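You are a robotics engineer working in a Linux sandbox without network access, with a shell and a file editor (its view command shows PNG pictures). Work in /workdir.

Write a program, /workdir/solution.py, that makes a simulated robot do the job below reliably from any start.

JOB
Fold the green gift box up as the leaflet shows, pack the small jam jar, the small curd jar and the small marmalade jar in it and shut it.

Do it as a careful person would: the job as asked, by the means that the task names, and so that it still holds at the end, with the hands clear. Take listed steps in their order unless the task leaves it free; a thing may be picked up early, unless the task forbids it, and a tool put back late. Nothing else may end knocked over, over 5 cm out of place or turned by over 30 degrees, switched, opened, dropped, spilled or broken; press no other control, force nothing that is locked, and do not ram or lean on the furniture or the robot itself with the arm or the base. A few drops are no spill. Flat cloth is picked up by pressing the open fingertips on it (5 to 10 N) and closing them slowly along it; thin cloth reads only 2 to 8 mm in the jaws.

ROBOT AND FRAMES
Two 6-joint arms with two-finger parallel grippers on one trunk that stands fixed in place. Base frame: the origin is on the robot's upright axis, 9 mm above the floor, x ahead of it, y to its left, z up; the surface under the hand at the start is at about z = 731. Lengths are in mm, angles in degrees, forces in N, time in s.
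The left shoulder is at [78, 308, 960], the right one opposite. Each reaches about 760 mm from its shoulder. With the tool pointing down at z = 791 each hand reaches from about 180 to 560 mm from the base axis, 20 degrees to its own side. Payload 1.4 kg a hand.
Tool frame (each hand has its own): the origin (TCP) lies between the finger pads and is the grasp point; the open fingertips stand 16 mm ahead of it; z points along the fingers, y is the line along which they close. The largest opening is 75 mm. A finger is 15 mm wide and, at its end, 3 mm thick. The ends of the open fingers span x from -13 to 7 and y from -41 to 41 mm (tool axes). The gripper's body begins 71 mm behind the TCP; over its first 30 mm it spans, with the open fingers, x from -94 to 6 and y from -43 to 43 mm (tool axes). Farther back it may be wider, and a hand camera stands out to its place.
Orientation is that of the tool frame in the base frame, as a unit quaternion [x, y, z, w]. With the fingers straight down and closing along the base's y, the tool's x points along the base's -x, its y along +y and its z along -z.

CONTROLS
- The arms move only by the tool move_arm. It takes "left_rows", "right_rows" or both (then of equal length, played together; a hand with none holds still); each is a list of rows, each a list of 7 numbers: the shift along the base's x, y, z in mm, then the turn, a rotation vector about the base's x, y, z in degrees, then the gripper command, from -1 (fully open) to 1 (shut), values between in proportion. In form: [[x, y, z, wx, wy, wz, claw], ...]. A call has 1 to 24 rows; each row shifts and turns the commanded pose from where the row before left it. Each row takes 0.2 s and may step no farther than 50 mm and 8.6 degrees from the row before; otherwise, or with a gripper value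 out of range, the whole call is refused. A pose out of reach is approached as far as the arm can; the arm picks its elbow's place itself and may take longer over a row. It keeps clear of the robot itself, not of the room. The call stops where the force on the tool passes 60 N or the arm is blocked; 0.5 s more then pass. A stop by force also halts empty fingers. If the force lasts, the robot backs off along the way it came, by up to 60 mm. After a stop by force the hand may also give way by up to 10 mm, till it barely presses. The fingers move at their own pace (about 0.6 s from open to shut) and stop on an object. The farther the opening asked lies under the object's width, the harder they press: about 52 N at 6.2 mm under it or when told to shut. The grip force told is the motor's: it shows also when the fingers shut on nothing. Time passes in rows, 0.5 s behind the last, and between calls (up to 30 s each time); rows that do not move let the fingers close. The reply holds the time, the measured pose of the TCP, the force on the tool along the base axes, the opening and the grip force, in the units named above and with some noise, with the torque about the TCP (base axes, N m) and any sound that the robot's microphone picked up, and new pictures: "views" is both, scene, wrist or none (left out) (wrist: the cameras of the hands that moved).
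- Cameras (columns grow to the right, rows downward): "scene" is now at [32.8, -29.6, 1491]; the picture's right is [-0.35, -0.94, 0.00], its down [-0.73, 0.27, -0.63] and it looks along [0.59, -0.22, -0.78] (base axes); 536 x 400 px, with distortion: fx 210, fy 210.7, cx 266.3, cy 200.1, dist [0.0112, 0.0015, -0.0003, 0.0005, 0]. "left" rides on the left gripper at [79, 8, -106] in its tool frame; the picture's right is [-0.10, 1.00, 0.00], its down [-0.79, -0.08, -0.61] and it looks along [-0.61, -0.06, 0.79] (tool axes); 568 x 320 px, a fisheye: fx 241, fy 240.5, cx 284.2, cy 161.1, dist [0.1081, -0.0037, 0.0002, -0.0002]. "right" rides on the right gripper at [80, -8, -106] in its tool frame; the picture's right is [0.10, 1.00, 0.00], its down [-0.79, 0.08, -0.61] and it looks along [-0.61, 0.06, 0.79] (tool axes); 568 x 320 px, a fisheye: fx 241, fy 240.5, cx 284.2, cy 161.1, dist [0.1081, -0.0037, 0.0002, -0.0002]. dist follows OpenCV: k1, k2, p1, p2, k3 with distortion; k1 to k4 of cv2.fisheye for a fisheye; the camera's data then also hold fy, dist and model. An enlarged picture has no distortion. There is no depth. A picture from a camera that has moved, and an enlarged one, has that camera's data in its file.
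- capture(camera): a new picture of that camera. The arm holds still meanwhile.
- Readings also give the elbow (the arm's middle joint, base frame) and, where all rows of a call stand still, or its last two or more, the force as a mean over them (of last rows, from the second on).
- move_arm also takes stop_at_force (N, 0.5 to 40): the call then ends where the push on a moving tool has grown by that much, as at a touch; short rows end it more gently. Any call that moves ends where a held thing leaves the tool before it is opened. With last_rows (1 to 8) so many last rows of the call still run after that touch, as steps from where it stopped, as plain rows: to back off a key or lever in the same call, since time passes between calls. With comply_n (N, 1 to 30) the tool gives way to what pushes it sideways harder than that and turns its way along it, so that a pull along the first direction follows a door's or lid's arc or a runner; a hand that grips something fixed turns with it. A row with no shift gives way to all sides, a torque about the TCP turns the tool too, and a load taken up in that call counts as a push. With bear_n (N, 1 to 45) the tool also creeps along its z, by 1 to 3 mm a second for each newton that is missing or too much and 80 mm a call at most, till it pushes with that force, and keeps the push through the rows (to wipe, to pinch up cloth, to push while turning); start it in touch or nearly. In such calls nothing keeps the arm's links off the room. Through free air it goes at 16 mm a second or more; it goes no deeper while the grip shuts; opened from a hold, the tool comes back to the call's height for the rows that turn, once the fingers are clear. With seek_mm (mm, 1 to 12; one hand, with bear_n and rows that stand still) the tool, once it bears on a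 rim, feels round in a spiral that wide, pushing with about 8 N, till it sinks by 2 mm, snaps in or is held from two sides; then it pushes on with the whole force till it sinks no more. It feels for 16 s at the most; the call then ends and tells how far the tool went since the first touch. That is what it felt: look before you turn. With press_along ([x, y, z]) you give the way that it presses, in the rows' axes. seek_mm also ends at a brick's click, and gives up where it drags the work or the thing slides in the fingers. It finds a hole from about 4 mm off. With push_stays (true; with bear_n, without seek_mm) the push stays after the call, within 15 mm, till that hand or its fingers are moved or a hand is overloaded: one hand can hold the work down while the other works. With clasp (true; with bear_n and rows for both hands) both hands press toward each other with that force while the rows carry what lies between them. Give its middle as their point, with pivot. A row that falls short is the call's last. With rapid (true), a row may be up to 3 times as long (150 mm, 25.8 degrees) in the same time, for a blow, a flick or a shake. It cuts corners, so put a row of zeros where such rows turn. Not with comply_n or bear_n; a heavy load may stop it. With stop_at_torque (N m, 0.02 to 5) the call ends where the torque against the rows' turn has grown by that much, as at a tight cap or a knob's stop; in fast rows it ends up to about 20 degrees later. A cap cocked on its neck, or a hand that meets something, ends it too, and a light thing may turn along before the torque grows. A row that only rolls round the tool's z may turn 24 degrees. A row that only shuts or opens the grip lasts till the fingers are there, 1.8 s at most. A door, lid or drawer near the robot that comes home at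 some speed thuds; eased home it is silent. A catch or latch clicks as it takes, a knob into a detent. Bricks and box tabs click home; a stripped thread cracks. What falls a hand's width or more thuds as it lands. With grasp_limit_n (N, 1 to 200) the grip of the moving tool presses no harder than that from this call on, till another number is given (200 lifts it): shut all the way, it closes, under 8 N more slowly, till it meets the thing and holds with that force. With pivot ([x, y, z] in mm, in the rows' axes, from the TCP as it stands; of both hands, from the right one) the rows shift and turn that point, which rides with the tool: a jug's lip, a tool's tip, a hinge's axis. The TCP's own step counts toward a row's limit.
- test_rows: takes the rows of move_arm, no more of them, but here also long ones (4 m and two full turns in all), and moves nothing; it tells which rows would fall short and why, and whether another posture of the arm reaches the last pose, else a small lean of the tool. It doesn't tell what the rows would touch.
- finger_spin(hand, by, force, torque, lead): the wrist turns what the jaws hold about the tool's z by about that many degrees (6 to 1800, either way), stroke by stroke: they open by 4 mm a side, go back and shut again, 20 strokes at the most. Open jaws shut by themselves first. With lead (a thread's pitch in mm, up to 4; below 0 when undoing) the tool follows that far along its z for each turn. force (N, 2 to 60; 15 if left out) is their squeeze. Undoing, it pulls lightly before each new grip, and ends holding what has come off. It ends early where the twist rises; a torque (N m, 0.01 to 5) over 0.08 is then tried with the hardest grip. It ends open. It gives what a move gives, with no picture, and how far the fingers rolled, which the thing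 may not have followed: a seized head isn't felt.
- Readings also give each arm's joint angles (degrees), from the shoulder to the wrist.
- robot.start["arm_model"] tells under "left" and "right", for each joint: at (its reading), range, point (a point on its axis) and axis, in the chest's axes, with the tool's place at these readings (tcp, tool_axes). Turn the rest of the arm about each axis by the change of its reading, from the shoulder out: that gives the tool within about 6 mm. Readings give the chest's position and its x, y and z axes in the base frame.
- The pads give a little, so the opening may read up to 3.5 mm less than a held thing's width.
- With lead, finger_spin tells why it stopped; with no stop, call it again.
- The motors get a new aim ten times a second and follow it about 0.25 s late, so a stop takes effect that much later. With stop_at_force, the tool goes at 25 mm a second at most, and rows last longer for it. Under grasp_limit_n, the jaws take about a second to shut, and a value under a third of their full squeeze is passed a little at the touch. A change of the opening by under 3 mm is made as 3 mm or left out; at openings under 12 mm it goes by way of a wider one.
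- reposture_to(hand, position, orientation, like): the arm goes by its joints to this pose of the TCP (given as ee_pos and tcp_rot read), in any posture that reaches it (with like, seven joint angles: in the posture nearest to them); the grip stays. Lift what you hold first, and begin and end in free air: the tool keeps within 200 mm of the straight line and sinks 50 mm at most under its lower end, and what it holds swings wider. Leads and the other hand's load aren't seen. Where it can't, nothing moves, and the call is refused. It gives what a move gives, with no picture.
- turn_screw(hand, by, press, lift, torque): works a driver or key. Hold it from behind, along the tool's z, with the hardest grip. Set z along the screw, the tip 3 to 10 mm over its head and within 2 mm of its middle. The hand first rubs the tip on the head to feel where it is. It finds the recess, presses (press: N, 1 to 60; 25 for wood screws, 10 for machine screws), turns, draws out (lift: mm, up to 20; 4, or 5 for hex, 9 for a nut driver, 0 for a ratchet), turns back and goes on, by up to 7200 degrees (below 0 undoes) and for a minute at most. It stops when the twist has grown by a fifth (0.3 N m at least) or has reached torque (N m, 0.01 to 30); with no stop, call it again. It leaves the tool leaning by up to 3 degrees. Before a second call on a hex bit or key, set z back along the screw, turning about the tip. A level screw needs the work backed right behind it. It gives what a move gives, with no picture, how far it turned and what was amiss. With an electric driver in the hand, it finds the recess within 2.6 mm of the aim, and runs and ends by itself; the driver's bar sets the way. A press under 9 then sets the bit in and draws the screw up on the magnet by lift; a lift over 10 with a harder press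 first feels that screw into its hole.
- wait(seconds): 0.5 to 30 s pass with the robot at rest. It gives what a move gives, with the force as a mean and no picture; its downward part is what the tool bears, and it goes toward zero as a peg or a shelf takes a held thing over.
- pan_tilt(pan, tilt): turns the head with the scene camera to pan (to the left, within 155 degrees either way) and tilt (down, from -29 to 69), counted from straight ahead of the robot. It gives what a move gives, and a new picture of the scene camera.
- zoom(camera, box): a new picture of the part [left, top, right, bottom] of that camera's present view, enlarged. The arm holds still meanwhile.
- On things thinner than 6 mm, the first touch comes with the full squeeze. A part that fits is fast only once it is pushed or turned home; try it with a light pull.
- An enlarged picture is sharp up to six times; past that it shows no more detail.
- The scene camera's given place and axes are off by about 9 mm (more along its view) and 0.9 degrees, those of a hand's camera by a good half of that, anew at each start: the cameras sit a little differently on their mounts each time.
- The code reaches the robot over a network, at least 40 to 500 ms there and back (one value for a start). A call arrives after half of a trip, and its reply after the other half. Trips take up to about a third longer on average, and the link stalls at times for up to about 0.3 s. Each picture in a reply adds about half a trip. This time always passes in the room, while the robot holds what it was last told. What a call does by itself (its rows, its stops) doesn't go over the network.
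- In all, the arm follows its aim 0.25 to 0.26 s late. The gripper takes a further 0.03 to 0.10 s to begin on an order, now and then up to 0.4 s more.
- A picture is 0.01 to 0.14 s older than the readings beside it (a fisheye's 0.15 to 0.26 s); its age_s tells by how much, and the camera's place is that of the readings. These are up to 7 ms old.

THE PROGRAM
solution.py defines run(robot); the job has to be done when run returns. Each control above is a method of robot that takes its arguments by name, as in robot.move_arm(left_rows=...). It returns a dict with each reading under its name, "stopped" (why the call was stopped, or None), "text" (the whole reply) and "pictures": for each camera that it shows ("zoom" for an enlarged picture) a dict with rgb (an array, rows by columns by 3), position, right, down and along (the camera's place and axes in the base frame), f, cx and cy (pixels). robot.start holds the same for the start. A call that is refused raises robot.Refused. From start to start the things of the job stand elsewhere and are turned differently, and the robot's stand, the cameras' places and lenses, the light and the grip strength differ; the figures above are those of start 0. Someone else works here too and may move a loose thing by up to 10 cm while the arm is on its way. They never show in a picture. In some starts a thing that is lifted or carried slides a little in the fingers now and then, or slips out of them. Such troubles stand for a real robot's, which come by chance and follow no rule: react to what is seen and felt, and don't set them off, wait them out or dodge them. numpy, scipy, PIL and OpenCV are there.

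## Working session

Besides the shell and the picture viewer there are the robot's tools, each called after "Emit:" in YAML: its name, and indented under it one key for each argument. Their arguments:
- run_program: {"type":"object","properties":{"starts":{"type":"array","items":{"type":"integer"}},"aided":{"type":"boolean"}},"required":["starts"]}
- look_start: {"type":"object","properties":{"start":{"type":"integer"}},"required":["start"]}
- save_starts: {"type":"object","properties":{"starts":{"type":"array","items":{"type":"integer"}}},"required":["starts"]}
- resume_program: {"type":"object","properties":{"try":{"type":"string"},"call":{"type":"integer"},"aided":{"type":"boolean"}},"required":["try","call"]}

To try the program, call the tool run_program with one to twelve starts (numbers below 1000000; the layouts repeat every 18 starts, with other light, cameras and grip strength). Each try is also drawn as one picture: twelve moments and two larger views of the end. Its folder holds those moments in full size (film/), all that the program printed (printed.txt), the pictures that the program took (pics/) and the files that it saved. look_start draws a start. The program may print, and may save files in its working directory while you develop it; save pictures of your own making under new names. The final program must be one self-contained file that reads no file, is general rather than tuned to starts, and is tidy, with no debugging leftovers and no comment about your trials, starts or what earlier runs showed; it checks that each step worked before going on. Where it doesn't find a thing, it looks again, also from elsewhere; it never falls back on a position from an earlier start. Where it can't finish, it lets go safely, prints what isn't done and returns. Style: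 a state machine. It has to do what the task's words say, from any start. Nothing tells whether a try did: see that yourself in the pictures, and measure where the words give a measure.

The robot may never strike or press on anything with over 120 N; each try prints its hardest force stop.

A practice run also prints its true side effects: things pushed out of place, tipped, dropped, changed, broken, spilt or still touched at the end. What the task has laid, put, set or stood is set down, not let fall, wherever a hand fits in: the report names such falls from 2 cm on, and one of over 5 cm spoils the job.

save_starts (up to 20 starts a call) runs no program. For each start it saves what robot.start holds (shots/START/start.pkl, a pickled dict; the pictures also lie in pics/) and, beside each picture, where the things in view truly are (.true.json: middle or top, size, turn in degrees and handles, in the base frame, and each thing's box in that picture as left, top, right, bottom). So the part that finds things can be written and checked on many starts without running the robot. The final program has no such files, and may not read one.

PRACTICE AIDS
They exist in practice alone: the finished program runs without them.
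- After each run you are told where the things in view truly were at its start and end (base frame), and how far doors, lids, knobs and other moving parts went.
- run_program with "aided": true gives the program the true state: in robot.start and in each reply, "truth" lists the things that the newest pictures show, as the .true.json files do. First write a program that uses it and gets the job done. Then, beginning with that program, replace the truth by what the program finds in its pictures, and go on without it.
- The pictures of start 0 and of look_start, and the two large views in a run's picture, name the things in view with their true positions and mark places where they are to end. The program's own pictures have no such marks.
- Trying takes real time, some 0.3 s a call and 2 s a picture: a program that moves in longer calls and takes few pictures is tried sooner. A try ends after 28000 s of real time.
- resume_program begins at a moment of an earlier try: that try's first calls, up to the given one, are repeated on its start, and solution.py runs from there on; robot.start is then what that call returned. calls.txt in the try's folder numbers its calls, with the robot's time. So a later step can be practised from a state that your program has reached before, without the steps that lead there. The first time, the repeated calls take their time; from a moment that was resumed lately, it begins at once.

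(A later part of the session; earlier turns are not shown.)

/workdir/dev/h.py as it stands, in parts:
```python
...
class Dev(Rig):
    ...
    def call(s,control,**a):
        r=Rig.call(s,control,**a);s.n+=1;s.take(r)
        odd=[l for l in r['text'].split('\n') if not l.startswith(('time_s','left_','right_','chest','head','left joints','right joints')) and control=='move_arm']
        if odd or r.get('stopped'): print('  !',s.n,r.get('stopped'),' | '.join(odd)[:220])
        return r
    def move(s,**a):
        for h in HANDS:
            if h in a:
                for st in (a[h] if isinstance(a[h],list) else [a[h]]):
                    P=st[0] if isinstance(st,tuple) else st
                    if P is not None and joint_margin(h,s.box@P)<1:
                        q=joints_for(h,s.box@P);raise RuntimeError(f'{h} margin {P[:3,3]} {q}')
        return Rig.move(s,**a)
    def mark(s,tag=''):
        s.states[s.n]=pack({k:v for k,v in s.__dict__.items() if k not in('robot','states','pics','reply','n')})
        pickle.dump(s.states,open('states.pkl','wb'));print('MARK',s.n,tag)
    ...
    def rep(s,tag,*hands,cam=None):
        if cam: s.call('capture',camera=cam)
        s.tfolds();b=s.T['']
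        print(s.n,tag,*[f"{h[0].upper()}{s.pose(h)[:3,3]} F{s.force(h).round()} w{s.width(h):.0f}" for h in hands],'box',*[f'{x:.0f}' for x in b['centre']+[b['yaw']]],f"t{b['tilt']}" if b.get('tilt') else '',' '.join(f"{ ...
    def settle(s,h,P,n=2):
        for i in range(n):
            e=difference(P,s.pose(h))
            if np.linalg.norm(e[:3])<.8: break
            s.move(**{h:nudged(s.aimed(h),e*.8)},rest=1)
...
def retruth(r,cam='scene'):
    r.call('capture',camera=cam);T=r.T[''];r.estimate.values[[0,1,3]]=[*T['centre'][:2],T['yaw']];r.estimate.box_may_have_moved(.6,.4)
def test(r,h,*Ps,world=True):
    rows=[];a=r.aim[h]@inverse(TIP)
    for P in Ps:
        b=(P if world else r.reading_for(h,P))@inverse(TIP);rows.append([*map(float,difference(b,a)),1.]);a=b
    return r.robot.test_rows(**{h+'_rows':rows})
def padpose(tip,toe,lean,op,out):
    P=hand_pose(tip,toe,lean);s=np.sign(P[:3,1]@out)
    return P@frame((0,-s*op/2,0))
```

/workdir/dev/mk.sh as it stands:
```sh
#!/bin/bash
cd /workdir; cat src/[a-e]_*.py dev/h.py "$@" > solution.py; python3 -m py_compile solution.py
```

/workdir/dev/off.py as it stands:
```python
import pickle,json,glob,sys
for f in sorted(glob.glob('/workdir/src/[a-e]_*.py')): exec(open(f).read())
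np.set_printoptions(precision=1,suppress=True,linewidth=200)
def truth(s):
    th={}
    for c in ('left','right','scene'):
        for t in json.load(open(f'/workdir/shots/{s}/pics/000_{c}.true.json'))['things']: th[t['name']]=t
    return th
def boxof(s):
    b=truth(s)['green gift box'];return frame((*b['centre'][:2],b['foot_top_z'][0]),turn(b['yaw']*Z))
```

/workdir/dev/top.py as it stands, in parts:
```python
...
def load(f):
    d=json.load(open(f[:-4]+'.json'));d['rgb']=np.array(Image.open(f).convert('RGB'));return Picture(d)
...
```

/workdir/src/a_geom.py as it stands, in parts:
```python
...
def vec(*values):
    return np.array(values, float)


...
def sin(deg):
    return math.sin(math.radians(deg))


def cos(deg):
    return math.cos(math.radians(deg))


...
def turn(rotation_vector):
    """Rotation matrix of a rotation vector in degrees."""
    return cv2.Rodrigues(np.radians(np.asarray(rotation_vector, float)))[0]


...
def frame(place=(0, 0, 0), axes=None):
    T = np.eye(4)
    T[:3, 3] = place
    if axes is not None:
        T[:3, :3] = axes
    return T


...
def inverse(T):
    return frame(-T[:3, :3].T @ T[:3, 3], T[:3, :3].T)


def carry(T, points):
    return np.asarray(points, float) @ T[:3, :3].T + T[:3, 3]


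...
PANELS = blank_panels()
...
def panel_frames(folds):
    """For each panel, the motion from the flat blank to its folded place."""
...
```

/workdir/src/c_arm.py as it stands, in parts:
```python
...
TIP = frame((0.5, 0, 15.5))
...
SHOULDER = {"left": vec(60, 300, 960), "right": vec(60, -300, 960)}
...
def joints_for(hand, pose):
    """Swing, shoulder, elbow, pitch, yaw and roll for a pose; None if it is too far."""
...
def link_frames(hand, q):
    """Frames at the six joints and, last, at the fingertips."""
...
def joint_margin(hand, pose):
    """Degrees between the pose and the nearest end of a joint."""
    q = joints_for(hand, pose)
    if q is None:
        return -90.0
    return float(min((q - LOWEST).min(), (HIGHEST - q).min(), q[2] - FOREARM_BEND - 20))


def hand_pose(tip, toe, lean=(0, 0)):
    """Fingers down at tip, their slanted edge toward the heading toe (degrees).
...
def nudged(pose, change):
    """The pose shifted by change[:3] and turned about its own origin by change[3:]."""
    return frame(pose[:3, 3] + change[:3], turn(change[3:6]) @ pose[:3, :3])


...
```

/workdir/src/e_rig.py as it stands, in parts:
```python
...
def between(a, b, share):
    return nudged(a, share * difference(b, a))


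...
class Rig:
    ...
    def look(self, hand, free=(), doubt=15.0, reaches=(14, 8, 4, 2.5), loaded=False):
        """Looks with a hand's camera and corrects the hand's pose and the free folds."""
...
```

View /workdir/view/a.png

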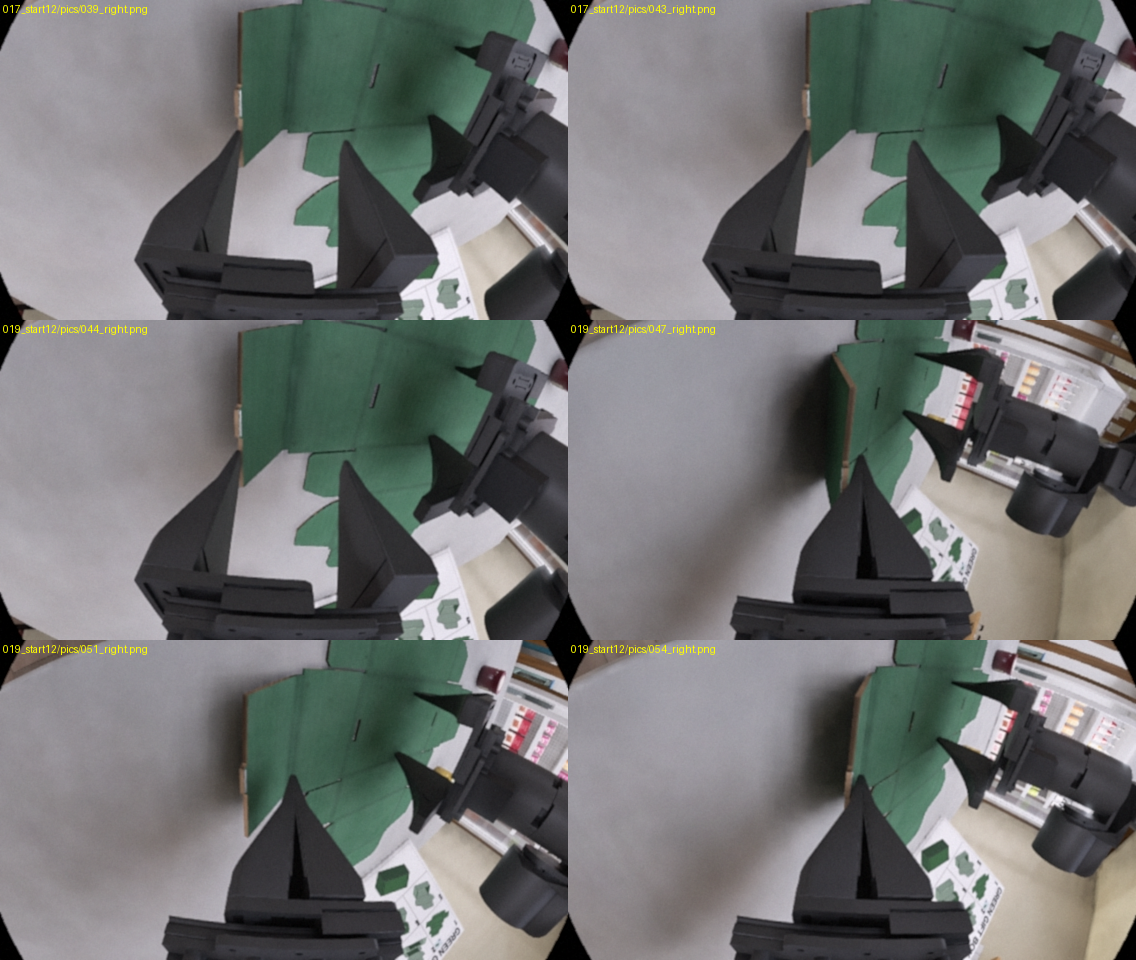

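```bash
cd /workdir && cat > dev/e12.py <<'EOF'
def run(robot):
    r=Dev(robot,('019_start12',43))
    R=lambda u,z,l:hand_pose([u,10,z],90,(l,0))
    r.move(right=[R(215,70,30),R(245,60,40),R(240,10,50)],rest=2);r.look('right',free=['right inner']);r.rep('low','right')
    def A(a,rad=44,hx=163.1): return R(hx+rad*cos(a)+3.5*sin(a),1.5+rad*sin(a)-3.5*cos(a),max(10,min(50,115-a)))
    r.move(right=A(15),speed=50)
    a0=15
    for top in (60,90,110,130,150,170):
        r.move(right=[A(a) for a in np.arange(a0+5,top+1,5)],speed=70,rest=3);r.rep(f'a{top}','right',cam='right')
        a0=max(15,top-100)
        r.move(right=[A(a) for a in np.arange(top-5,a0-1,-5)],speed=70,rest=3);r.rep(f'back','right',cam='right')
        r.mark()
    r.call('wait',seconds=30);r.rep('wait','right',cam='right');r.mark()
EOF
dev/mk.sh dev/e12.py
```

```text
(no output)
```

Emit:
resume_program:
  try: "019_start12"
  call: 43
  aided: true

```text
start 12: the program ran to its end; ended at 153 s after 32 calls; force stops 0; side effects: preserves box is still touched; picture: runs/020_start12/film.png
truly, at the start (base frame, mm): green gift box middle [408.0, 139.0, 745.0], turned -102.0 degrees; small jam jar middle [386.0, 398.0, 763.0], turned 126.0 degrees; green gift box inside top [412.0, 138.0, 746.0], turned -102.0 degrees; small curd jar middle [572.0, 314.0, 763.0], turned 104.0 degrees; small marmalade jar middle [629.0, -123.0, 763.0], turned 110.0 degrees; green gift box right front ear middle [304.0, 46.0, 745.0], turned to -0.0 degrees (shut 90.0, open 0.0); green gift box right inner wall middle [367.0, -51.0, 745.0], turned to -0.0 degrees (shut 90.0, open 0.0); green gift box right wall top middle [374.0, -18.0, 745.0], turned to -0.0 degrees (shut 90.0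, open 0.0); green gift box right outer wall middle [381.0, 16.0, 745.0], turned to -0.0 degrees (shut 90.0, open 0.0); green gift box left front ear middle [352.0, 266.0, 745.0], turned to -0.0 degrees (shut 90.0, open 0.0); green gift box right back ear middle [464.0, 11.0, 745.0], turned to 0.0 degrees (shut 90.0, open 0.0); green gift box front wall middle [327.0, 156.0, 745.0], turned to 0.0 degrees (shut 90.0, open 0.0); green gift box left outer wall middle [434.0, 261.0, 745.0], turned to -0.0 degrees (shut 90.0, open 0.0); green gift box left wall top middle [441.0, 295.0, 745.0], turned to -0.0 degrees (shut 90.0, open 0.0); green gift box left inner wall middle [448.0, 328.0, 745.0], turned to -0.0 degrees (shut 90.0, open 0.0); green gift box back wall middle [489.0, 121.0, 745.0], turned to -0.0 degrees (shut 90.0, open 0.0)
truly, at the end (base frame, mm): green gift box middle [410.0, 141.0, 745.0], turned -102.0 degrees; small jam jar middle [386.0, 398.0, 763.0], turned 126.0 degrees; green gift box inside top [414.0, 140.0, 746.0], turned -102.0 degrees; small curd jar middle [572.0, 314.0, 763.0], turned 104.0 degrees; small marmalade jar middle [629.0, -123.0, 763.0], turned 110.0 degrees; green gift box right inner wall middle [377.0, -21.0, 776.0], turned to 85.1 degrees (shut 90.0, open 0.0); green gift box right wall top middle [378.0, -16.0, 745.0], turned to 1.4 degrees (shut 90.0, open 0.0); green gift box back wall middle [492.0, 124.0, 745.0], turned to -0.0 degrees (shut 90.0, open 0.0); green gift box right outer wall middle [385.0, 18.0, 745.0], turned to 0.0 degrees (shut 90.0, open 0.0); green gift box front wall middle [329.0, 157.0, 745.0], turned to 0.0 degrees (shut 90.0, open 0.0); green gift box right back ear middle [467.0, 14.0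, 745.0], turned to 0.0 degrees (shut 90.0, open 0.0); green gift box left outer wall middle [436.0, 263.0, 745.0], turned to 0.0 degrees (shut 90.0, open 0.0); green gift box right front ear middle [308.0, 47.0, 745.0], turned to 0.0 degrees (shut 90.0, open 0.0); green gift box left back ear middle [513.0, 234.0, 745.0], turned to 0.0 degrees (shut 90.0, open 0.0); green gift box left front ear middle [353.0, 267.0, 745.0], turned to 0.0 degrees (shut 90.0, open 0.0); green gift box left wall top middle [443.0, 297.0, 745.0], turned to -0.0 degrees (shut 90.0, open 0.0)
truly, parts that move: green gift box right front ear turns from 90 (shut) to 0 (open) degrees: -0 at the start, -0 to -0 on the way, 0 at the end; green gift box right inner wall turns from 90 (shut) to 0 (open) degrees: -0 at the start, -0 to 152.7 on the way, 85.1 at the end; green gift box right wall top turns from 90 (shut) to 0 (open) degrees: -0 at the start, -1.2 to 9.2 on the way, 1.4 at the end; green gift box right outer wall turns from 90 (shut) to 0 (open) degrees: -0 at the start, -0 to 4.1 on the way, 0 at the end; green gift box left front ear turns from 90 (shut) to 0 (open) degrees: -0 at the start, -0 to -0 on the way, 0 at the end; green gift box right back ear turns from 90 (shut) to 0 (open) degrees: 0 at the start, 0 to 0 on the way, 0 at the end; green gift box front wall turns from 90 (shut) to 0 (open) degrees: 0 at the start, 0 to 0 on the way, 0 at the end; green gift box left outer wall turns from 90 (shut) to 0 (open) degrees: -0 at the start, -0 to -0 on the way, 0 at the end
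45 low R[238.7  10.1  10.3] F[-0. -1.  2.] w0 box 410 141 745 -102  ri=32 rt=-1
48 a60 R[191.5   7.1  33.4] F[ 0.  0. -2.] w0 box 410 141 745 -102  ri=47 rt=1 ro=1
50 back R[206.8   9.8   8.3] F[ 0. -1.  2.] w0 box 410 141 745 -102  ri=43 rt=1
MARK 50 
52 a90 R[172.8   7.   43.8] F[ 3. -3.  1.] w0 box 410 141 745 -102  ri=67 rt=5 ro=4
54 back R[206.7   9.    9.2] F[-0. -1.  2.] w0 box 410 141 745 -102  ri=43 rt=1
MARK 54 
56 a110 R[161.1   6.3  43.7] F[ 5. -3.  1.] w0 box 410 141 745 -102  ri=83 rt=8 ro=2
58 back R[206.2   9.1   9.2] F[-0. -0.  1.] w0 box 410 141 745 -102  ri=44 rt=1
MARK 58 
61 a130 R[145.8   6.5  38.4] F[ 3. -1.  1.] w0 box 410 141 745 -102  ri=106 rt=9
63 back R[201.9   9.7  21.1] F[-1.  0.  2.] w0 box 410 141 745 -102  ri=56 rt=1
MARK 63 
66 a150 R[130.8   6.2  29.2] F[ 2. -1.  1.] w0 box 410 141 745 -102  ri=132 rt=8
68 back R[193.6  10.2  32.5] F[ 0. -1.  1.] w0 box 410 141 745 -102  ri=72 rt=1
MARK 68 
71 a170 R[123.1   7.8  17. ] F[ 2. -0.  1.] w0 box 410 141 745 -102  ri=153 rt=7
73 back R[181.3   9.5  40.7] F[-1.  1.  0.] w0 box 410 141 745 -102  ri=85 rt=1
MARK 73 
75 wait R[181.3   9.5  40.7] F[-1.  1. -0.] w0 box 410 141 745 -102  ri=85 rt=1
MARK 75
```

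```bash
cd /workdir && cat > dev/e13.py <<'EOF'
def run(robot):
    r=Dev(robot)
    R=lambda u,z,l=10:padpose([u,0,z],90,(l,0),40,X)
    r.move(right=(R(80,100),40),left=inverse(r.box)@hand_pose([300,330,930],0),rest=2);print(r.look('right',reaches=(30,20,12,6,3)))
    r.move(right=R(80,15),rest=2);print(r.look('right'));r.settle('right',R(76,15));r.mark()
    r.move(right=R(76,-4),speed=30,rest=2);r.look('right');r.rep('down','right')
    for u in (80,84,88,92,96,100):
        r.move(right=R(u,-4),speed=20,rest=1);r.look('right');r.rep(f'u{u}','right')
    r.call('zoom',camera='right',box=[234,100,334,175])
    r.mark()
EOF
dev/mk.sh dev/e13.py
```

```text
(no output)
```

Emit:
run_program:
  starts: [10]
  aided: true

```text
start 10: the program ran to its end; ended at 21 s after 21 calls; force stops 0; side effects: preserves box is still touched; picture: runs/021_start10/film.png
truly, at the start (base frame, mm): green gift box middle [378.0, 13.0, 750.0], turned -66.0 degrees; small jam jar middle [547.0, 221.0, 768.0], turned -179.0 degrees; green gift box inside top [381.0, 14.0, 751.0], turned -66.0 degrees; small curd jar middle [448.0, 307.0, 768.0], turned 30.0 degrees; small marmalade jar middle [609.0, -188.0, 768.0], turned 60.0 degrees; green gift box right front ear middle [350.0, -124.0, 750.0], turned to -0.0 degrees (shut 90.0, open 0.0); green gift box front wall middle [302.0, -22.0, 750.0], turned to 0.0 degrees (shut 90.0, open 0.0); green gift box right outer wall middle [429.0, -101.0, 750.0], turned to -0.0 degrees (shut 90.0, open 0.0); green gift box right wall top middle [444.0, -133.0, 750.0], turned to -0.0 degrees (shut 90.0, open 0.0); green gift box right inner wall middle [458.0, -164.0, 750.0], turned to -0.0 degrees (shut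 90.0, open 0.0); green gift box right back ear middle [498.0, -56.0, 750.0], turned to 0.0 degrees (shut 90.0, open 0.0); green gift box left front ear middle [257.0, 81.0, 750.0], turned to -0.0 degrees (shut 90.0, open 0.0); green gift box back wall middle [454.0, 47.0, 750.0], turned to -0.0 degrees (shut 90.0, open 0.0); green gift box left outer wall middle [326.0, 126.0, 750.0], turned to -0.0 degrees (shut 90.0, open 0.0); green gift box left wall top middle [312.0, 158.0, 750.0], turned to -0.0 degrees (shut 90.0, open 0.0); green gift box left back ear middle [406.0, 149.0, 750.0], turned to 0.0 degrees (shut 90.0, open 0.0)
truly, at the end (base frame, mm): green gift box middle [382.0, 0.0, 750.0], turned -65.0 degrees; small jam jar middle [547.0, 221.0, 768.0], turned -179.0 degrees; green gift box inside top [386.0, 2.0, 751.0], turned -65.0 degrees; small curd jar middle [448.0, 307.0, 768.0], turned 30.0 degrees; small marmalade jar middle [609.0, -188.0, 768.0], turned 60.0 degrees; green gift box right outer wall middle [436.0, -113.0, 750.0], turned to 0.0 degrees (shut 90.0, open 0.0); green gift box right back ear middle [504.0, -67.0, 750.0], turned to 0.0 degrees (shut 90.0, open 0.0); green gift box right wall top middle [451.0, -144.0, 750.0], turned to -0.0 degrees (shut 90.0, open 0.0); green gift box right front ear middle [357.0, -136.0, 750.0], turned to 0.0 degrees (shut 90.0, open 0.0); green gift box back wall middle [458.0, 36.0, 750.0], turned to -0.0 degrees (shut 90.0, open 0.0); green gift box front wall middle [308.0, -35.0, 750.0], turned to 0.0 degrees (shut 90.0, open 0.0); green gift box right inner wall middle [465.0, -175.0, 750.0], turned to -0.0 degrees (shut 90.0, open 0.0); green gift box right lid wing middle [576.0, -25.0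, 750.0], turned to 0.0 degrees (shut 90.0, open 0.0); green gift box lid middle [531.0, 70.0, 750.0], turned to 0.0 degrees (shut 90.0, open 0.0); green gift box left outer wall middle [329.0, 113.0, 750.0], turned to 0.0 degrees (shut 90.0, open 0.0); green gift box left back ear middle [408.0, 137.0, 750.0], turned to 0.0 degrees (shut 90.0, open 0.0)
truly, parts that move: green gift box right front ear turns from 90 (shut) to 0 (open) degrees: -0 at the start, -0 to -0 on the way, 0 at the end; green gift box front wall turns from 90 (shut) to 0 (open) degrees: 0 at the start, 0 to 0 on the way, 0 at the end; green gift box right outer wall turns from 90 (shut) to 0 (open) degrees: -0 at the start, -0 to -0 on the way, 0 at the end; green gift box right wall top turns from 90 (shut) to 0 (open) degrees: -0 at the start, -0 to -0 on the way, -0 at the end; green gift box right inner wall turns from 90 (shut) to 0 (open) degrees: -0 at the start, -0 to -0 on the way, -0 at the end; green gift box right back ear turns from 90 (shut) to 0 (open) degrees: 0 at the start, 0 to 0 on the way, 0 at the end; green gift box left front ear turns from 90 (shut) to 0 (open) degrees: -0 at the start, -0 to -0 on the way, -0 at the end; green gift box back wall turns from 90 (shut) to 0 (open) degrees: -0 at the start, -0 to -0 on the way, -0 at the end
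[246, 326]
[198, 340]
MARK 6 
8 down R[58.6  2.5  6.3] F[ 0. -4.  2.] w40 box 378 13 750 -66  
10 u80 R[58.7  2.5  6. ] F[-1. -1.  2.] w40 box 378 13 750 -66  
12 u84 R[58.9  2.2  6.2] F[-2.  0.  2.] w40 box 378 13 750 -66  
14 u88 R[61.3  2.5  6.4] F[-1.  0.  1.] w40 box 379 10 750 -65  
16 u92 R[62.8  2.6  6.2] F[-1.  2.  2.] w40 box 380 7 750 -65  
18 u96 R[69.   2.5  6.7] F[-1.  2.  1.] w40 box 382 2 750 -65  
20 u100 R[72.   2.5  6.9] F[-2. -0.  1.] w40 box 382 0 750 -65  
MARK 21
```

```bash
cd /workdir && cat > dev/e14.py <<'EOF'
def run(robot):
    r=Dev(robot)
    W=lambda P:inverse(r.box)@P
    r.move(right=W(hand_pose([330,-200,880],30)),left=W(hand_pose([250,520,930],30)),rest=2)
    rng=np.random.default_rng(0);out=[];h='right';q0=r.aim[h]
    while len(out)<500:
        a=rng.uniform(0,360);l=rng.uniform(0,60)
        P=hand_pose([rng.uniform(130,400),rng.uniform(-450,150),rng.uniform(730,860)],rng.uniform(-80,170),(l*cos(a),l*sin(a)))
        if min(joint_margin(h,between(q0,P,t)) for t in np.linspace(0,1,8))<2: continue
        q=joints_for(h,P)
        if q[2]<135 and q[0]<55: continue
        t=test(r,h,P);out.append((P,t['text']))
    pickle.dump((q0,out),open('probe.pkl','wb'))
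    for P,t in out[:4]: print(t)
EOF
dev/mk.sh dev/e14.py
```

```text
(no output)
```

Emit:
run_program:
  starts: [13]
  aided: true

```text
start 13: the program ran to its end; ended at 85 s after 501 calls; force stops 0; side effects: none; picture: runs/022_start13/film.png
truly, at the start (base frame, mm): green gift box middle [363.0, 27.0, 743.0], turned -177.0 degrees; small jam jar middle [570.0, 295.0, 762.0], turned 24.0 degrees; green gift box inside top [363.0, 23.0, 745.0], turned -177.0 degrees; small curd jar middle [475.0, 206.0, 762.0], turned -15.0 degrees; small marmalade jar middle [351.0, -322.0, 762.0], turned -1.0 degrees; green gift box right lid wing middle [266.0, -142.0, 743.0], turned to 0.0 degrees (shut 90.0, open 0.0); green gift box right back ear middle [254.0, -60.0, 743.0], turned to 0.0 degrees (shut 90.0, open 0.0); green gift box lid middle [371.0, -137.0, 743.0], turned to -0.0 degrees (shut 90.0, open 0.0); green gift box back wall middle [367.0, -56.0, 743.0], turned to -0.0 degrees (shut 90.0, open 0.0); green gift box right outer wall middle [238.0, 21.0, 743.0], turned to -0.0 degrees (shut 90.0, open 0.0); green gift box right wall top middle [203.0, 20.0, 743.0], turned to -0.0 degrees (shut 90.0, open 0.0); green gift box right inner wall middle [169.0, 18.0, 743.0], turned to -0.0 degrees (shut 90.0, open 0.0); green gift box tuck flap middle [374.0, -215.0, 743.0], turned to -0.0 degrees (shut 90.0, open 0.0); green gift box right front ear middle [247.0, 103.0, 743.0], turned to -0.0 degrees (shut 90.0, open 0.0); green gift box left lid wing middle [476.0, -132.0, 743.0], turned to 0.0 degrees (shut 90.0, open 0.0); green gift box left back ear middle [479.0, -49.0, 743.0], turned to 0.0 degrees (shut 90.0, open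 0.0)
truly, at the end (base frame, mm): green gift box middle [363.0, 27.0, 743.0], turned -177.0 degrees; small jam jar middle [570.0, 295.0, 762.0], turned 24.0 degrees; green gift box inside top [363.0, 23.0, 745.0], turned -177.0 degrees; small curd jar middle [475.0, 206.0, 762.0], turned -15.0 degrees; small marmalade jar middle [351.0, -322.0, 762.0], turned -1.0 degrees; green gift box tuck flap middle [374.0, -215.0, 743.0], turned to -0.0 degrees (shut 90.0, open 0.0); green gift box lid middle [371.0, -137.0, 743.0], turned to -0.0 degrees (shut 90.0, open 0.0); green gift box right lid wing middle [266.0, -142.0, 743.0], turned to 0.0 degrees (shut 90.0, open 0.0); green gift box back wall middle [367.0, -56.0, 743.0], turned to -0.0 degrees (shut 90.0, open 0.0); green gift box left lid wing middle [476.0, -132.0, 743.0], turned to 0.0 degrees (shut 90.0, open 0.0); green gift box right back ear middle [254.0, -60.0, 743.0], turned to 0.0 degrees (shut 90.0, open 0.0); green gift box left back ear middle [479.0, -49.0, 743.0], turned to 0.0 degrees (shut 90.0, open 0.0); green gift box right outer wall middle [238.0, 21.0, 743.0], turned to -0.0 degrees (shut 90.0, open 0.0); green gift box right wall top middle [203.0, 20.0, 743.0], turned to -0.0 degrees (shut 90.0, open 0.0); green gift box right inner wall middle [169.0, 18.0, 743.0], turned to -0.0 degrees (shut 90.0, open 0.0); green gift box left outer wall middle [488.0, 33.0, 743.0], turned to -0.0 degrees (shut 90.0, open 0.0)
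truly, parts that move: green gift box right lid wing turns from 90 (shut) to 0 (open) degrees: 0 at the start, 0 to 0 on the way, 0 at the end; green gift box right back ear turns from 90 (shut) to 0 (open) degrees: 0 at the start, 0 to 0 on the way, 0 at the end; green gift box lid turns from 90 (shut) to 0 (open) degrees: -0 at the start, -0 to -0 on the way, -0 at the end; green gift box back wall turns from 90 (shut) to 0 (open) degrees: -0 at the start, -0 to -0 on the way, -0 at the end; green gift box right outer wall turns from 90 (shut) to 0 (open) degrees: -0 at the start, -0 to -0 on the way, -0 at the end; green gift box right wall top turns from 90 (shut) to 0 (open) degrees: -0 at the start, -0 to -0 on the way, -0 at the end; green gift box right inner wall turns from 90 (shut) to 0 (open) degrees: -0 at the start, -0 to -0 on the way, -0 at the end; green gift box tuck flap turns from 90 (shut) to 0 (open) degrees: -0 at the start, -0 to -0 on the way, -0 at the end
right hand would fall short: row 1 (row 1: the arm would meet the robot's body; short by 99.0 mm and 21.0 degrees; no clear posture reaches the last pose from here)
every row is in reach
right hand would fall short: row 1 (row 1: the arm would meet the robot's body; short by 24.0 mm and 4.0 degrees; no clear posture reaches the last pose from here)
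every row is in reach
```

```bash
cd /workdir && cat > dev/probe_an.py <<'EOF'
exec(open('/workdir/dev/off.py').read())
import re,collections
q0,out=pickle.load(open('runs/022_start13/probe.pkl','rb'))
print(collections.Counter(re.sub(r'[\d.]+','#',t)[:90] for P,t in out))
rows=[]
for P,t in out:
    m=re.search(r'short by ([\d.]+) mm',t)
    if m and 'body' in t:
        L=np.linalg.norm((P@inverse(TIP))[:3,3]-(q0@inverse(TIP))[:3,3]);s=1-float(m.group(1))/L
        B=between(q0@inverse(TIP),P@inverse(TIP),s)@TIP;rows.append((B,1))
    elif 'every' in t: rows.append((P,0))
pickle.dump(rows,open('dev/body.pkl','wb'))
im=np.full((700,1400,3),255,np.uint8)
for P,hit in rows:
    q=joints_for('right',P);F=link_frames('right',q);c=(255,0,0) if hit else (0,150,0)
    p=F[3][:3,3];w=F[4][:3,3]
    cv2.circle(im,(int(np.hypot(*(p-SHOULDER['right'])[:2])*2),int(350-(p[2]-960)*2)),3,c,-1)
    cv2.circle(im,(int(700+(q[0]+60)*4),int(700-(q[2]-100)*9)),3,c,-1)
for x in range(0,350,50): cv2.line(im,(x*2,0),(x*2,700),(200,200,200));cv2.putText(im,str(x),(x*2,12),0,.4,(0,0,0))
for z in range(-150,151,50): cv2.line(im,(0,350-2*z),(690,350-2*z),(200,200,200));cv2.putText(im,str(z),(0,350-2*z),0,.4,(0,0,0))
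for s in range(-60,110,20): cv2.line(im,(700+(s+60)*4,0),(700+(s+60)*4,700),(200,200,200));cv2.putText(im,str(s),(700+(s+60)*4,12),0,.4,(0,0,0))
for e in range(100,180,10): cv2.line(im,(700,700-(e-100)*9),(1400,700-(e-100)*9),(200,200,200));cv2.putText(im,str(e),(700,700-(e-100)*9),0,.4,(0,0,0))
cv2.imwrite('view/a.png',im[...,::-1])
EOF
python3 dev/probe_an.py
```

```text
Counter({"right hand would fall short: row # (row #: the arm would meet the robot's body; short by #": 313, 'every row is in reach': 187})
```

View /workdir/view/a.png

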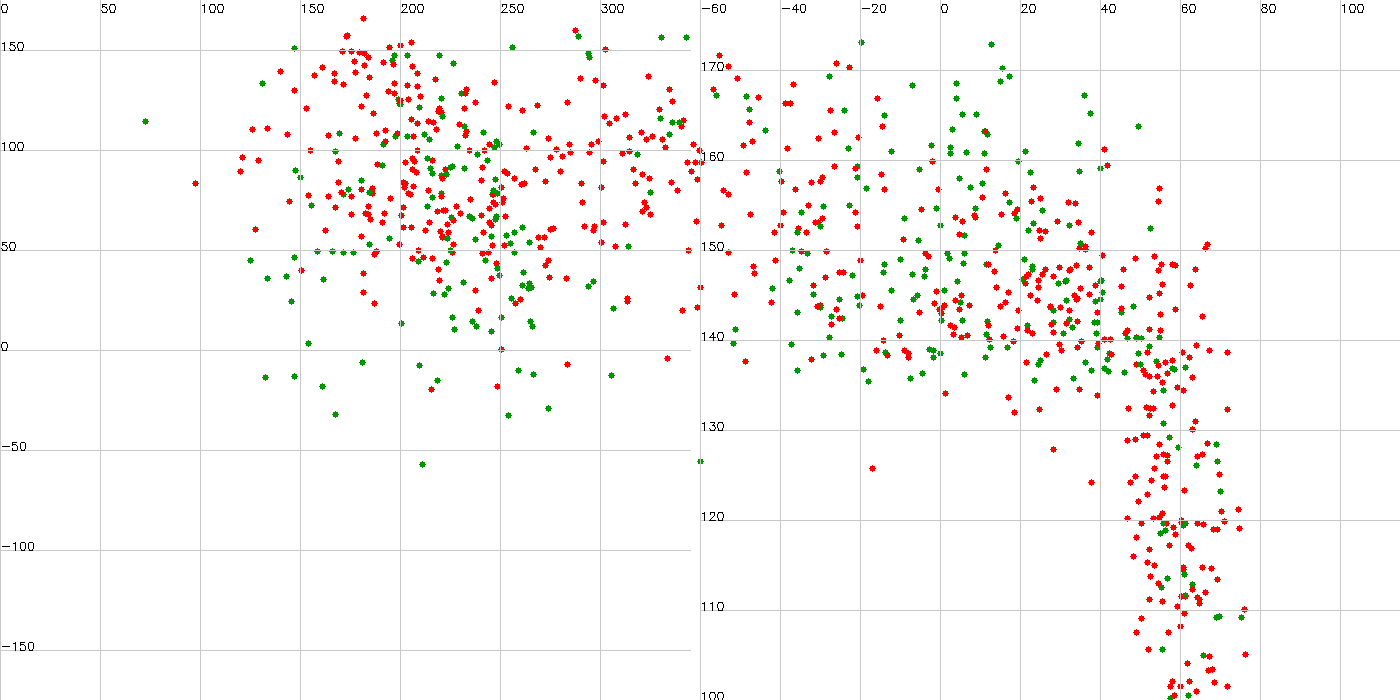

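```bash
cd /workdir && cat > dev/probe_an2.py <<'EOF'
exec(open('/workdir/dev/off.py').read())
rows=pickle.load(open('dev/body.pkl','rb'))
def pts(P):
    q=joints_for('right',P);F=link_frames('right',q)
    return dict(pitch=F[3][:3,3],wrist=F[4][:3,3],elbow=F[2][:3,3],tip=P[:3,3],cam=carry(P,[79,-8,-122]),toe=carry(P,[-94,0,-100]),body=carry(P,[-44,0,-110]))
D=[pts(P) for P,h in rows];hit=np.array([h for P,h in rows])>0
im=np.full((800,1500,3),255,np.uint8)
for k,n in enumerate(['pitch','wrist','body','cam','tip']):
    A=np.array([d[n] for d in D]);print(n,'hit x pct',np.percentile(A[hit,0],[0,10,50,90,100]),'free',np.percentile(A[~hit,0],[0,5,20]))
    for a,h in zip(A,hit): cv2.circle(im,(int(300*k+a[0]*.7),int(200-a[1])),2,(255,0,0) if h else (0,150,0),-1)
    for x in range(0,400,100): cv2.line(im,(int(300*k+x*.7),0),(int(300*k+x*.7),800),(0,0,0) if x==0 else (200,200,200))
    cv2.putText(im,n,(300*k+5,15),0,.5,(0,0,0))
for y in range(-500,200,100): cv2.line(im,(0,200-y),(1500,200-y),(200,200,200));cv2.putText(im,str(y),(0,200-y),0,.4,(0,0,0))
cv2.imwrite('view/a.png',im[...,::-1])
EOF
python3 dev/probe_an2.py
```

```text
pitch hit x pct [129.7 169.2 228.8 277.7 334.5] free [109.1 176.8 207.7]
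wrist hit x pct [129.2 176.4 230.9 266.8 302.1] free [134.8 188.9 219.2]
body hit x pct [170.5 204.3 233.8 265.  304.7] free [180.8 212.7 239.9]
cam hit x pct [ 65.1 110.7 170.1 272.2 346.9] free [ 89.3 128.7 171.9]
tip hit x pct [162.9 188.2 217.6 267.9 369.6] free [181.3 206.1 235.4]
```

View /workdir/view/a.png

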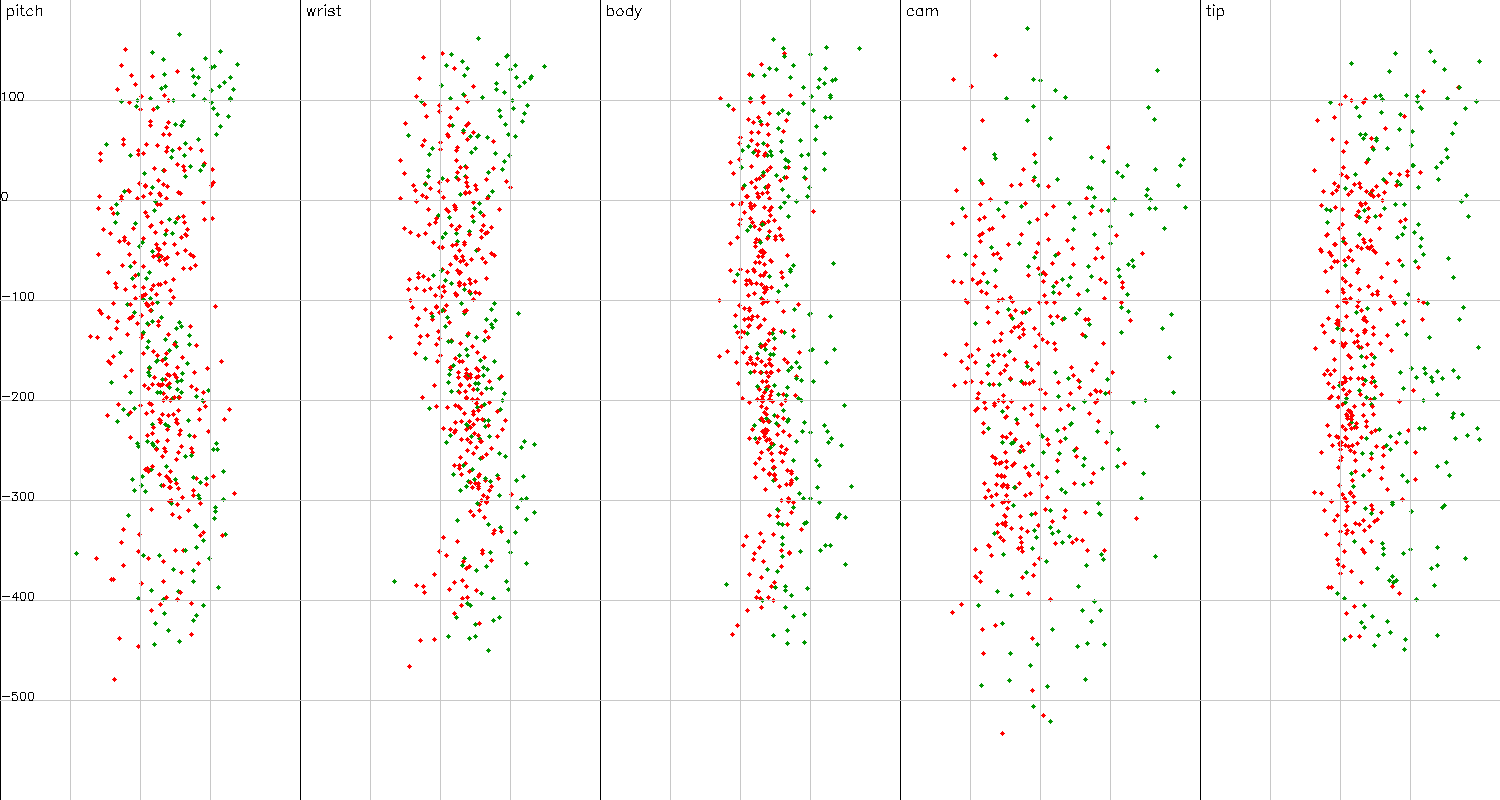

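```bash
cd /workdir && cat > dev/chk.py <<'EOF'
# offline clearance checks
exec(open('/workdir/dev/off.py').read())
def hand_parts(w,side=1):
    parts={}
    for nm,s in (('f+',1),('f-',-1)):
        p=[]
        for h in np.arange(0,87,3.):
            t=np.interp(h,[0,27,60,87],[2.7,7.4,21,22]);x0=max(-94,-6.2-0.92*h)
            for x in np.linspace(x0,6.3,max(2,int((6.3-x0)/5)+1)):
                tt=t if x>-12 else np.interp(x,[x0,-12],[max(2.7,t*.6),t])
                p+=[(x,s*w/2,-h),(x,s*(w/2+tt),-h)]
        parts[nm]=np.array(p)
    def box(a,b,st=7):
        g=np.stack(np.meshgrid(*[np.linspace(i,j,int(abs(j-i)/st)+2) for i,j in zip(a,b)]),-1).reshape(-1,3)
        return g[(np.isclose(g,a)|np.isclose(g,b)).any(1)]
    parts['body']=box((-94,-45,-120),(7,45,-78))
    parts['wrist']=box((-78,-34,-215),(-10,34,-120),9)
    parts['cam']=np.r_[box((60,-8*side-22,-155),(105,-8*side+22,-112)),box((0,-15,-145),(60,15,-122))]
    return parts
DM={}
for n,p in PANELS.items():
    m=np.ones((1400,1400),np.uint8);cv2.fillPoly(m,[np.round((np.array(p[3],float)+350)*2).astype(np.int32)],0)
    DM[n]=cv2.distanceTransform(m,cv2.DIST_L2,5)/2
def panel_dist(pts,folds):
    out={}
    for n,T in panel_frames(folds).items():
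        q=carry(inverse(T),pts);i=np.clip(np.round((q[:,:2]+350)*2).astype(int),0,1399)
        out[n]=np.hypot(DM[n][i[:,1],i[:,0]],np.maximum(0,abs(q[:,2]-1.5)-1.5))
    return out
SH=lambda n:''.join(w[0] for w in n.split()) if ' ' in n else n
def check(tag,hand,P,w,folds={},other=None,boxes=((400,0,740,-90),),near=8):
    parts=hand_parts(w,1 if hand=='right' else -1);msg=[]
    for nm,p in parts.items():
        q=carry(P,p)
        if nm[0]!='f' and q[:,2].min()<near+4: msg.append(f'{nm}:table {q[:,2].min():.0f}')
        for n,d in panel_dist(q,folds).items():
            if d.min()<near: msg.append(f'{nm}:{SH(n)} {d.min():.0f}'+(f'@{-p[d.argmin(),2]:.0f}' if nm[0]=='f' else ''))
    if other is not None:
        from scipy.spatial import cKDTree
        o=carry(other[0],np.concatenate(list(hand_parts(other[1],-1 if hand=='right' else 1).values())))
        msg.append(f'other {cKDTree(o).query(carry(P,np.concatenate(list(parts.values()))))[0].min():.0f}')
    ms=[]
    for b in boxes:
        W=frame(b[:3],turn(b[3]*Z))@P;ms.append(f'{joint_margin(hand,W):.0f}/{carry(W,[-44,0,-110])[0]:.0f}')
    print(f'{tag:10s}',P[:3,3],'m',' '.join(ms),'|',', '.join(msg))
EOF
cat >> dev/h.py <<'EOF'
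def mirror(P): return np.diag([-1.,1,1,1])@P@np.diag([1.,-1,1,1])
def up(P,z): return nudged(P,vec(0,0,z,0,0,0))
EOF
cat > dev/e15.py <<'EOF'
def run(robot):
    r=Dev(robot)
    W=lambda P:inverse(r.box)@P
    zt=r.box[2,3]
    r.move(right=(hand_pose([150,0,130],90),0),left=(hand_pose([-150,0,130],90),75),rest=2);print(r.look('left',reaches=(30,20,12,6,3)),r.look('right',reaches=(30,20,12,6,3)))
    j=r.T['small curd jar']['centre'];J=lambda x,y,z:W(hand_pose([x,y,zt+z],0,(-20,0)))
    r.move(left=[J(j[0],j[1],90),J(j[0],j[1],16)],rest=2)
    r.move(left=[(None,0)],rest=5,grasp_limit_n=20);r.rep('grip','left')
    r.move(left=[J(j[0],j[1],50),J(420,450,50),J(420,450,15)],rest=2);r.move(left=[(None,75)],rest=2,grasp_limit_n=200);r.move(left=J(420,450,110));r.mark()
    S=lambda u,z:hand_pose([u,-77,z],90,(5,-10))
    r.move(left=(mirror(S(150,90)),0),right=S(150,90),rest=1)
    r.move(left=mirror(S(150,20)),right=S(150,20),rest=2);print(r.look('left'),r.look('right'))
    r.move(left=mirror(S(150,-4)),right=S(150,-4),speed=40,rest=1)
    r.move(left=mirror(S(134,-4)),right=S(134,-4),speed=40,rest=2);r.rep('squeeze','left','right',cam='scene')
    G=inverse(r.box)@frame((400,0,zt),turn(-90*Z))
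    r.move(left=[between(np.eye(4),G,t)@mirror(S(134,-4)) for t in (.25,.5,.75,1)],right=[between(np.eye(4),G,t)@S(134,-4) for t in (.25,.5,.75,1)],speed=50,rest=2)
    retruth(r);r.rep('moved','left','right')
    r.move(left=[mirror(S(152,0)),mirror(S(152,100))],right=[S(152,0),S(152,100)],rest=2);retruth(r);print(r.look('left'),r.look('right'));r.rep('free','left','right');r.mark()
EOF
dev/mk.sh dev/e15.py
```

```text
(no output)
```

Emit:
run_program:
  starts: [10]
  aided: true

```text
start 10: the program ran to its end; ended at 31 s after 21 calls; force stops 0; side effects: none; picture: runs/023_start10/film.png
truly, at the start (base frame, mm): green gift box middle [378.0, 13.0, 750.0], turned -66.0 degrees; small jam jar middle [547.0, 221.0, 768.0], turned -179.0 degrees; green gift box inside top [381.0, 14.0, 751.0], turned -66.0 degrees; small curd jar middle [448.0, 307.0, 768.0], turned 30.0 degrees; small marmalade jar middle [609.0, -188.0, 768.0], turned 60.0 degrees; green gift box right front ear middle [350.0, -124.0, 750.0], turned to -0.0 degrees (shut 90.0, open 0.0); green gift box front wall middle [302.0, -22.0, 750.0], turned to 0.0 degrees (shut 90.0, open 0.0); green gift box right outer wall middle [429.0, -101.0, 750.0], turned to -0.0 degrees (shut 90.0, open 0.0); green gift box right wall top middle [444.0, -133.0, 750.0], turned to -0.0 degrees (shut 90.0, open 0.0); green gift box right inner wall middle [458.0, -164.0, 750.0], turned to -0.0 degrees (shut 90.0, open 0.0); green gift box right back ear middle [498.0, -56.0, 750.0], turned to 0.0 degrees (shut 90.0, open 0.0); green gift box left front ear middle [257.0, 81.0, 750.0], turned to -0.0 degrees (shut 90.0, open 0.0); green gift box back wall middle [454.0, 47.0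, 750.0], turned to -0.0 degrees (shut 90.0, open 0.0); green gift box left outer wall middle [326.0, 126.0, 750.0], turned to -0.0 degrees (shut 90.0, open 0.0); green gift box left wall top middle [312.0, 158.0, 750.0], turned to -0.0 degrees (shut 90.0, open 0.0); green gift box left back ear middle [406.0, 149.0, 750.0], turned to 0.0 degrees (shut 90.0, open 0.0)
truly, at the end (base frame, mm): green gift box middle [378.0, 13.0, 750.0], turned -66.0 degrees; small jam jar middle [547.0, 221.0, 768.0], turned -179.0 degrees; green gift box inside top [381.0, 14.0, 751.0], turned -66.0 degrees; small curd jar middle [418.0, 444.0, 768.0], turned 31.0 degrees; small marmalade jar middle [609.0, -188.0, 768.0], turned 60.0 degrees; green gift box right front ear middle [350.0, -124.0, 750.0], turned to -0.0 degrees (shut 90.0, open 0.0); green gift box left front ear middle [257.0, 81.0, 750.0], turned to -0.0 degrees (shut 90.0, open 0.0); green gift box right wall top middle [444.0, -133.0, 750.0], turned to -0.0 degrees (shut 90.0, open 0.0); green gift box left wall top middle [312.0, 158.0, 750.0], turned to -0.0 degrees (shut 90.0, open 0.0); green gift box right outer wall middle [429.0, -101.0, 750.0], turned to -0.0 degrees (shut 90.0, open 0.0); green gift box left outer wall middle [326.0, 126.0, 750.0], turned to -0.0 degrees (shut 90.0, open 0.0); green gift box right inner wall middle [458.0, -164.0, 750.0], turned to -0.0 degrees (shut 90.0, open 0.0); green gift box left inner wall middle [298.0, 189.0, 750.0], turned to -0.0 degrees (shut 90.0, open 0.0); green gift box front wall middle [302.0, -22.0, 750.0], turned to 0.0 degrees (shut 90.0, open 0.0); green gift box right back ear middle [498.0, -56.0, 750.0], turned to 0.0 degrees (shut 90.0, open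 0.0); green gift box left back ear middle [406.0, 149.0, 750.0], turned to 0.0 degrees (shut 90.0, open 0.0)
truly, parts that move: green gift box right front ear turns from 90 (shut) to 0 (open) degrees: -0 at the start, -0 to -0 on the way, -0 at the end; green gift box front wall turns from 90 (shut) to 0 (open) degrees: 0 at the start, 0 to 0 on the way, 0 at the end; green gift box right outer wall turns from 90 (shut) to 0 (open) degrees: -0 at the start, -0 to -0 on the way, -0 at the end; green gift box right wall top turns from 90 (shut) to 0 (open) degrees: -0 at the start, -0 to -0 on the way, -0 at the end; green gift box right inner wall turns from 90 (shut) to 0 (open) degrees: -0 at the start, -0 to -0 on the way, -0 at the end; green gift box right back ear turns from 90 (shut) to 0 (open) degrees: 0 at the start, 0 to 0 on the way, 0 at the end; green gift box left front ear turns from 90 (shut) to 0 (open) degrees: -0 at the start, -0 to -0 on the way, -0 at the end; green gift box back wall turns from 90 (shut) to 0 (open) degrees: -0 at the start, -0 to -0 on the way, -0 at the end
[314, 371] [276, 344]
5 grip L[-238.8  183.3   14.8] F[ 0.  0. -0.] w43 box 378 13 750 -66  
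MARK 8 
[239, 392] [277, 395]
  ! 13 None left hand out of reach, approached as far as the arm can: row 4 (row 4: the arm would meet the robot's body; short by 6.0 mm and 0.0 degrees)
  ! 14 None left hand out of reach, approached as far as the arm can: row 1 (row 1: the arm would meet the robot's body; short by 5.0 mm and 0.0 degrees)
15 squeeze L[-149.   -77.6    5.3] F[-1. -0.  1.] w0 R[147.9 -76.7   0.6] F[ 2. -3.  4.] w0 box 378 13 750 -66  
  ! 16 None left hand out of reach, approached as far as the arm can: row 1 (row 1: the arm would meet the robot's body; short by 8.0 mm and 2.0 degrees)
17 moved L[-148.6  -77.7    5.3] F[ 1. -1.  1.] w0 R[147.8 -76.1   0.9] F[3. 2. 2.] w0 box 378 13 750 -66  
  ! 18 None left hand out of reach, approached as far as the arm can: row 1 (row 1: the arm would meet the robot's body; short by 7.0 mm and 0.0 degrees)
[121, 389] [247, 371]
21 free L[-148.5  -76.8    5.2] F[-0. -1.  0.] w0 R[148.6 -76.7   0.9] F[-1. -2.  2.] w0 box 378 13 750 -66  
MARK 21
```

```bash
cd /workdir && cat > dev/probe_an3.py <<'EOF'
exec(open('/workdir/dev/chk.py').read())
from scipy.optimize import least_squares
rows=pickle.load(open('dev/body.pkl','rb'))
hit=np.array([h for P,h in rows])>0
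Ps=np.array([P for P,h in rows])
# one sphere on the hand against a capsule along y (shoulder bar) and an upright capsule (trunk)
def dist(p):
    c=np.einsum('nij,j->ni',Ps[:,:3,:3],p[:3])+Ps[:,:3,3]
    bar=np.sqrt((c[:,0]-p[3])**2+(c[:,2]-p[4])**2+np.maximum(0,abs(c[:,1])-p[5])**2)-p[6]
    tr=np.sqrt(c[:,0]**2+np.maximum(0,abs(c[:,1])-p[7])**2)-p[8]
    sh=np.sqrt((c[:,0]-60)**2+(c[:,1]+300)**2+(c[:,2]-p[9])**2)-p[10]
    return np.minimum(np.minimum(bar,tr),sh),bar,tr,sh
def res(p):
    d=dist(p)[0];return np.where(hit,d,np.minimum(d,0)*3)
for init in ([-20,0,-110,30,900,300,200,50,220,900,200],[0,0,-80,60,800,300,170,0,240,950,180]):
    s=least_squares(res,init,loss='soft_l1',f_scale=3);d=dist(s.x);print(s.x,np.percentile(d[0][hit],[2,10,50,90,98]),np.sort(d[0][~hit])[:6],np.bincount(np.argmin(d[1:],0)[hit]))
EOF
python3 dev/probe_an3.py
```

```text
[ -28.8    3.7  -79.5  125.4  836.2  369.5  110.4   55.9  189.9 5620.1 4692.9] [-21.2 -10.9   1.2  19.4  46.2] [-14.4  -5.4  -4.1  -4.   -3.8  -1.4] [264   1  48]
[   -28.5      3.6    -80.     120.7    834.1    371.     114.8 -20634.5  20639.4   5222.5   4295.3] [-21.2 -10.4   1.   19.1  45.5] [-13.2  -5.7  -4.3  -3.9  -3.3  -2. ] [249  17  47]
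```

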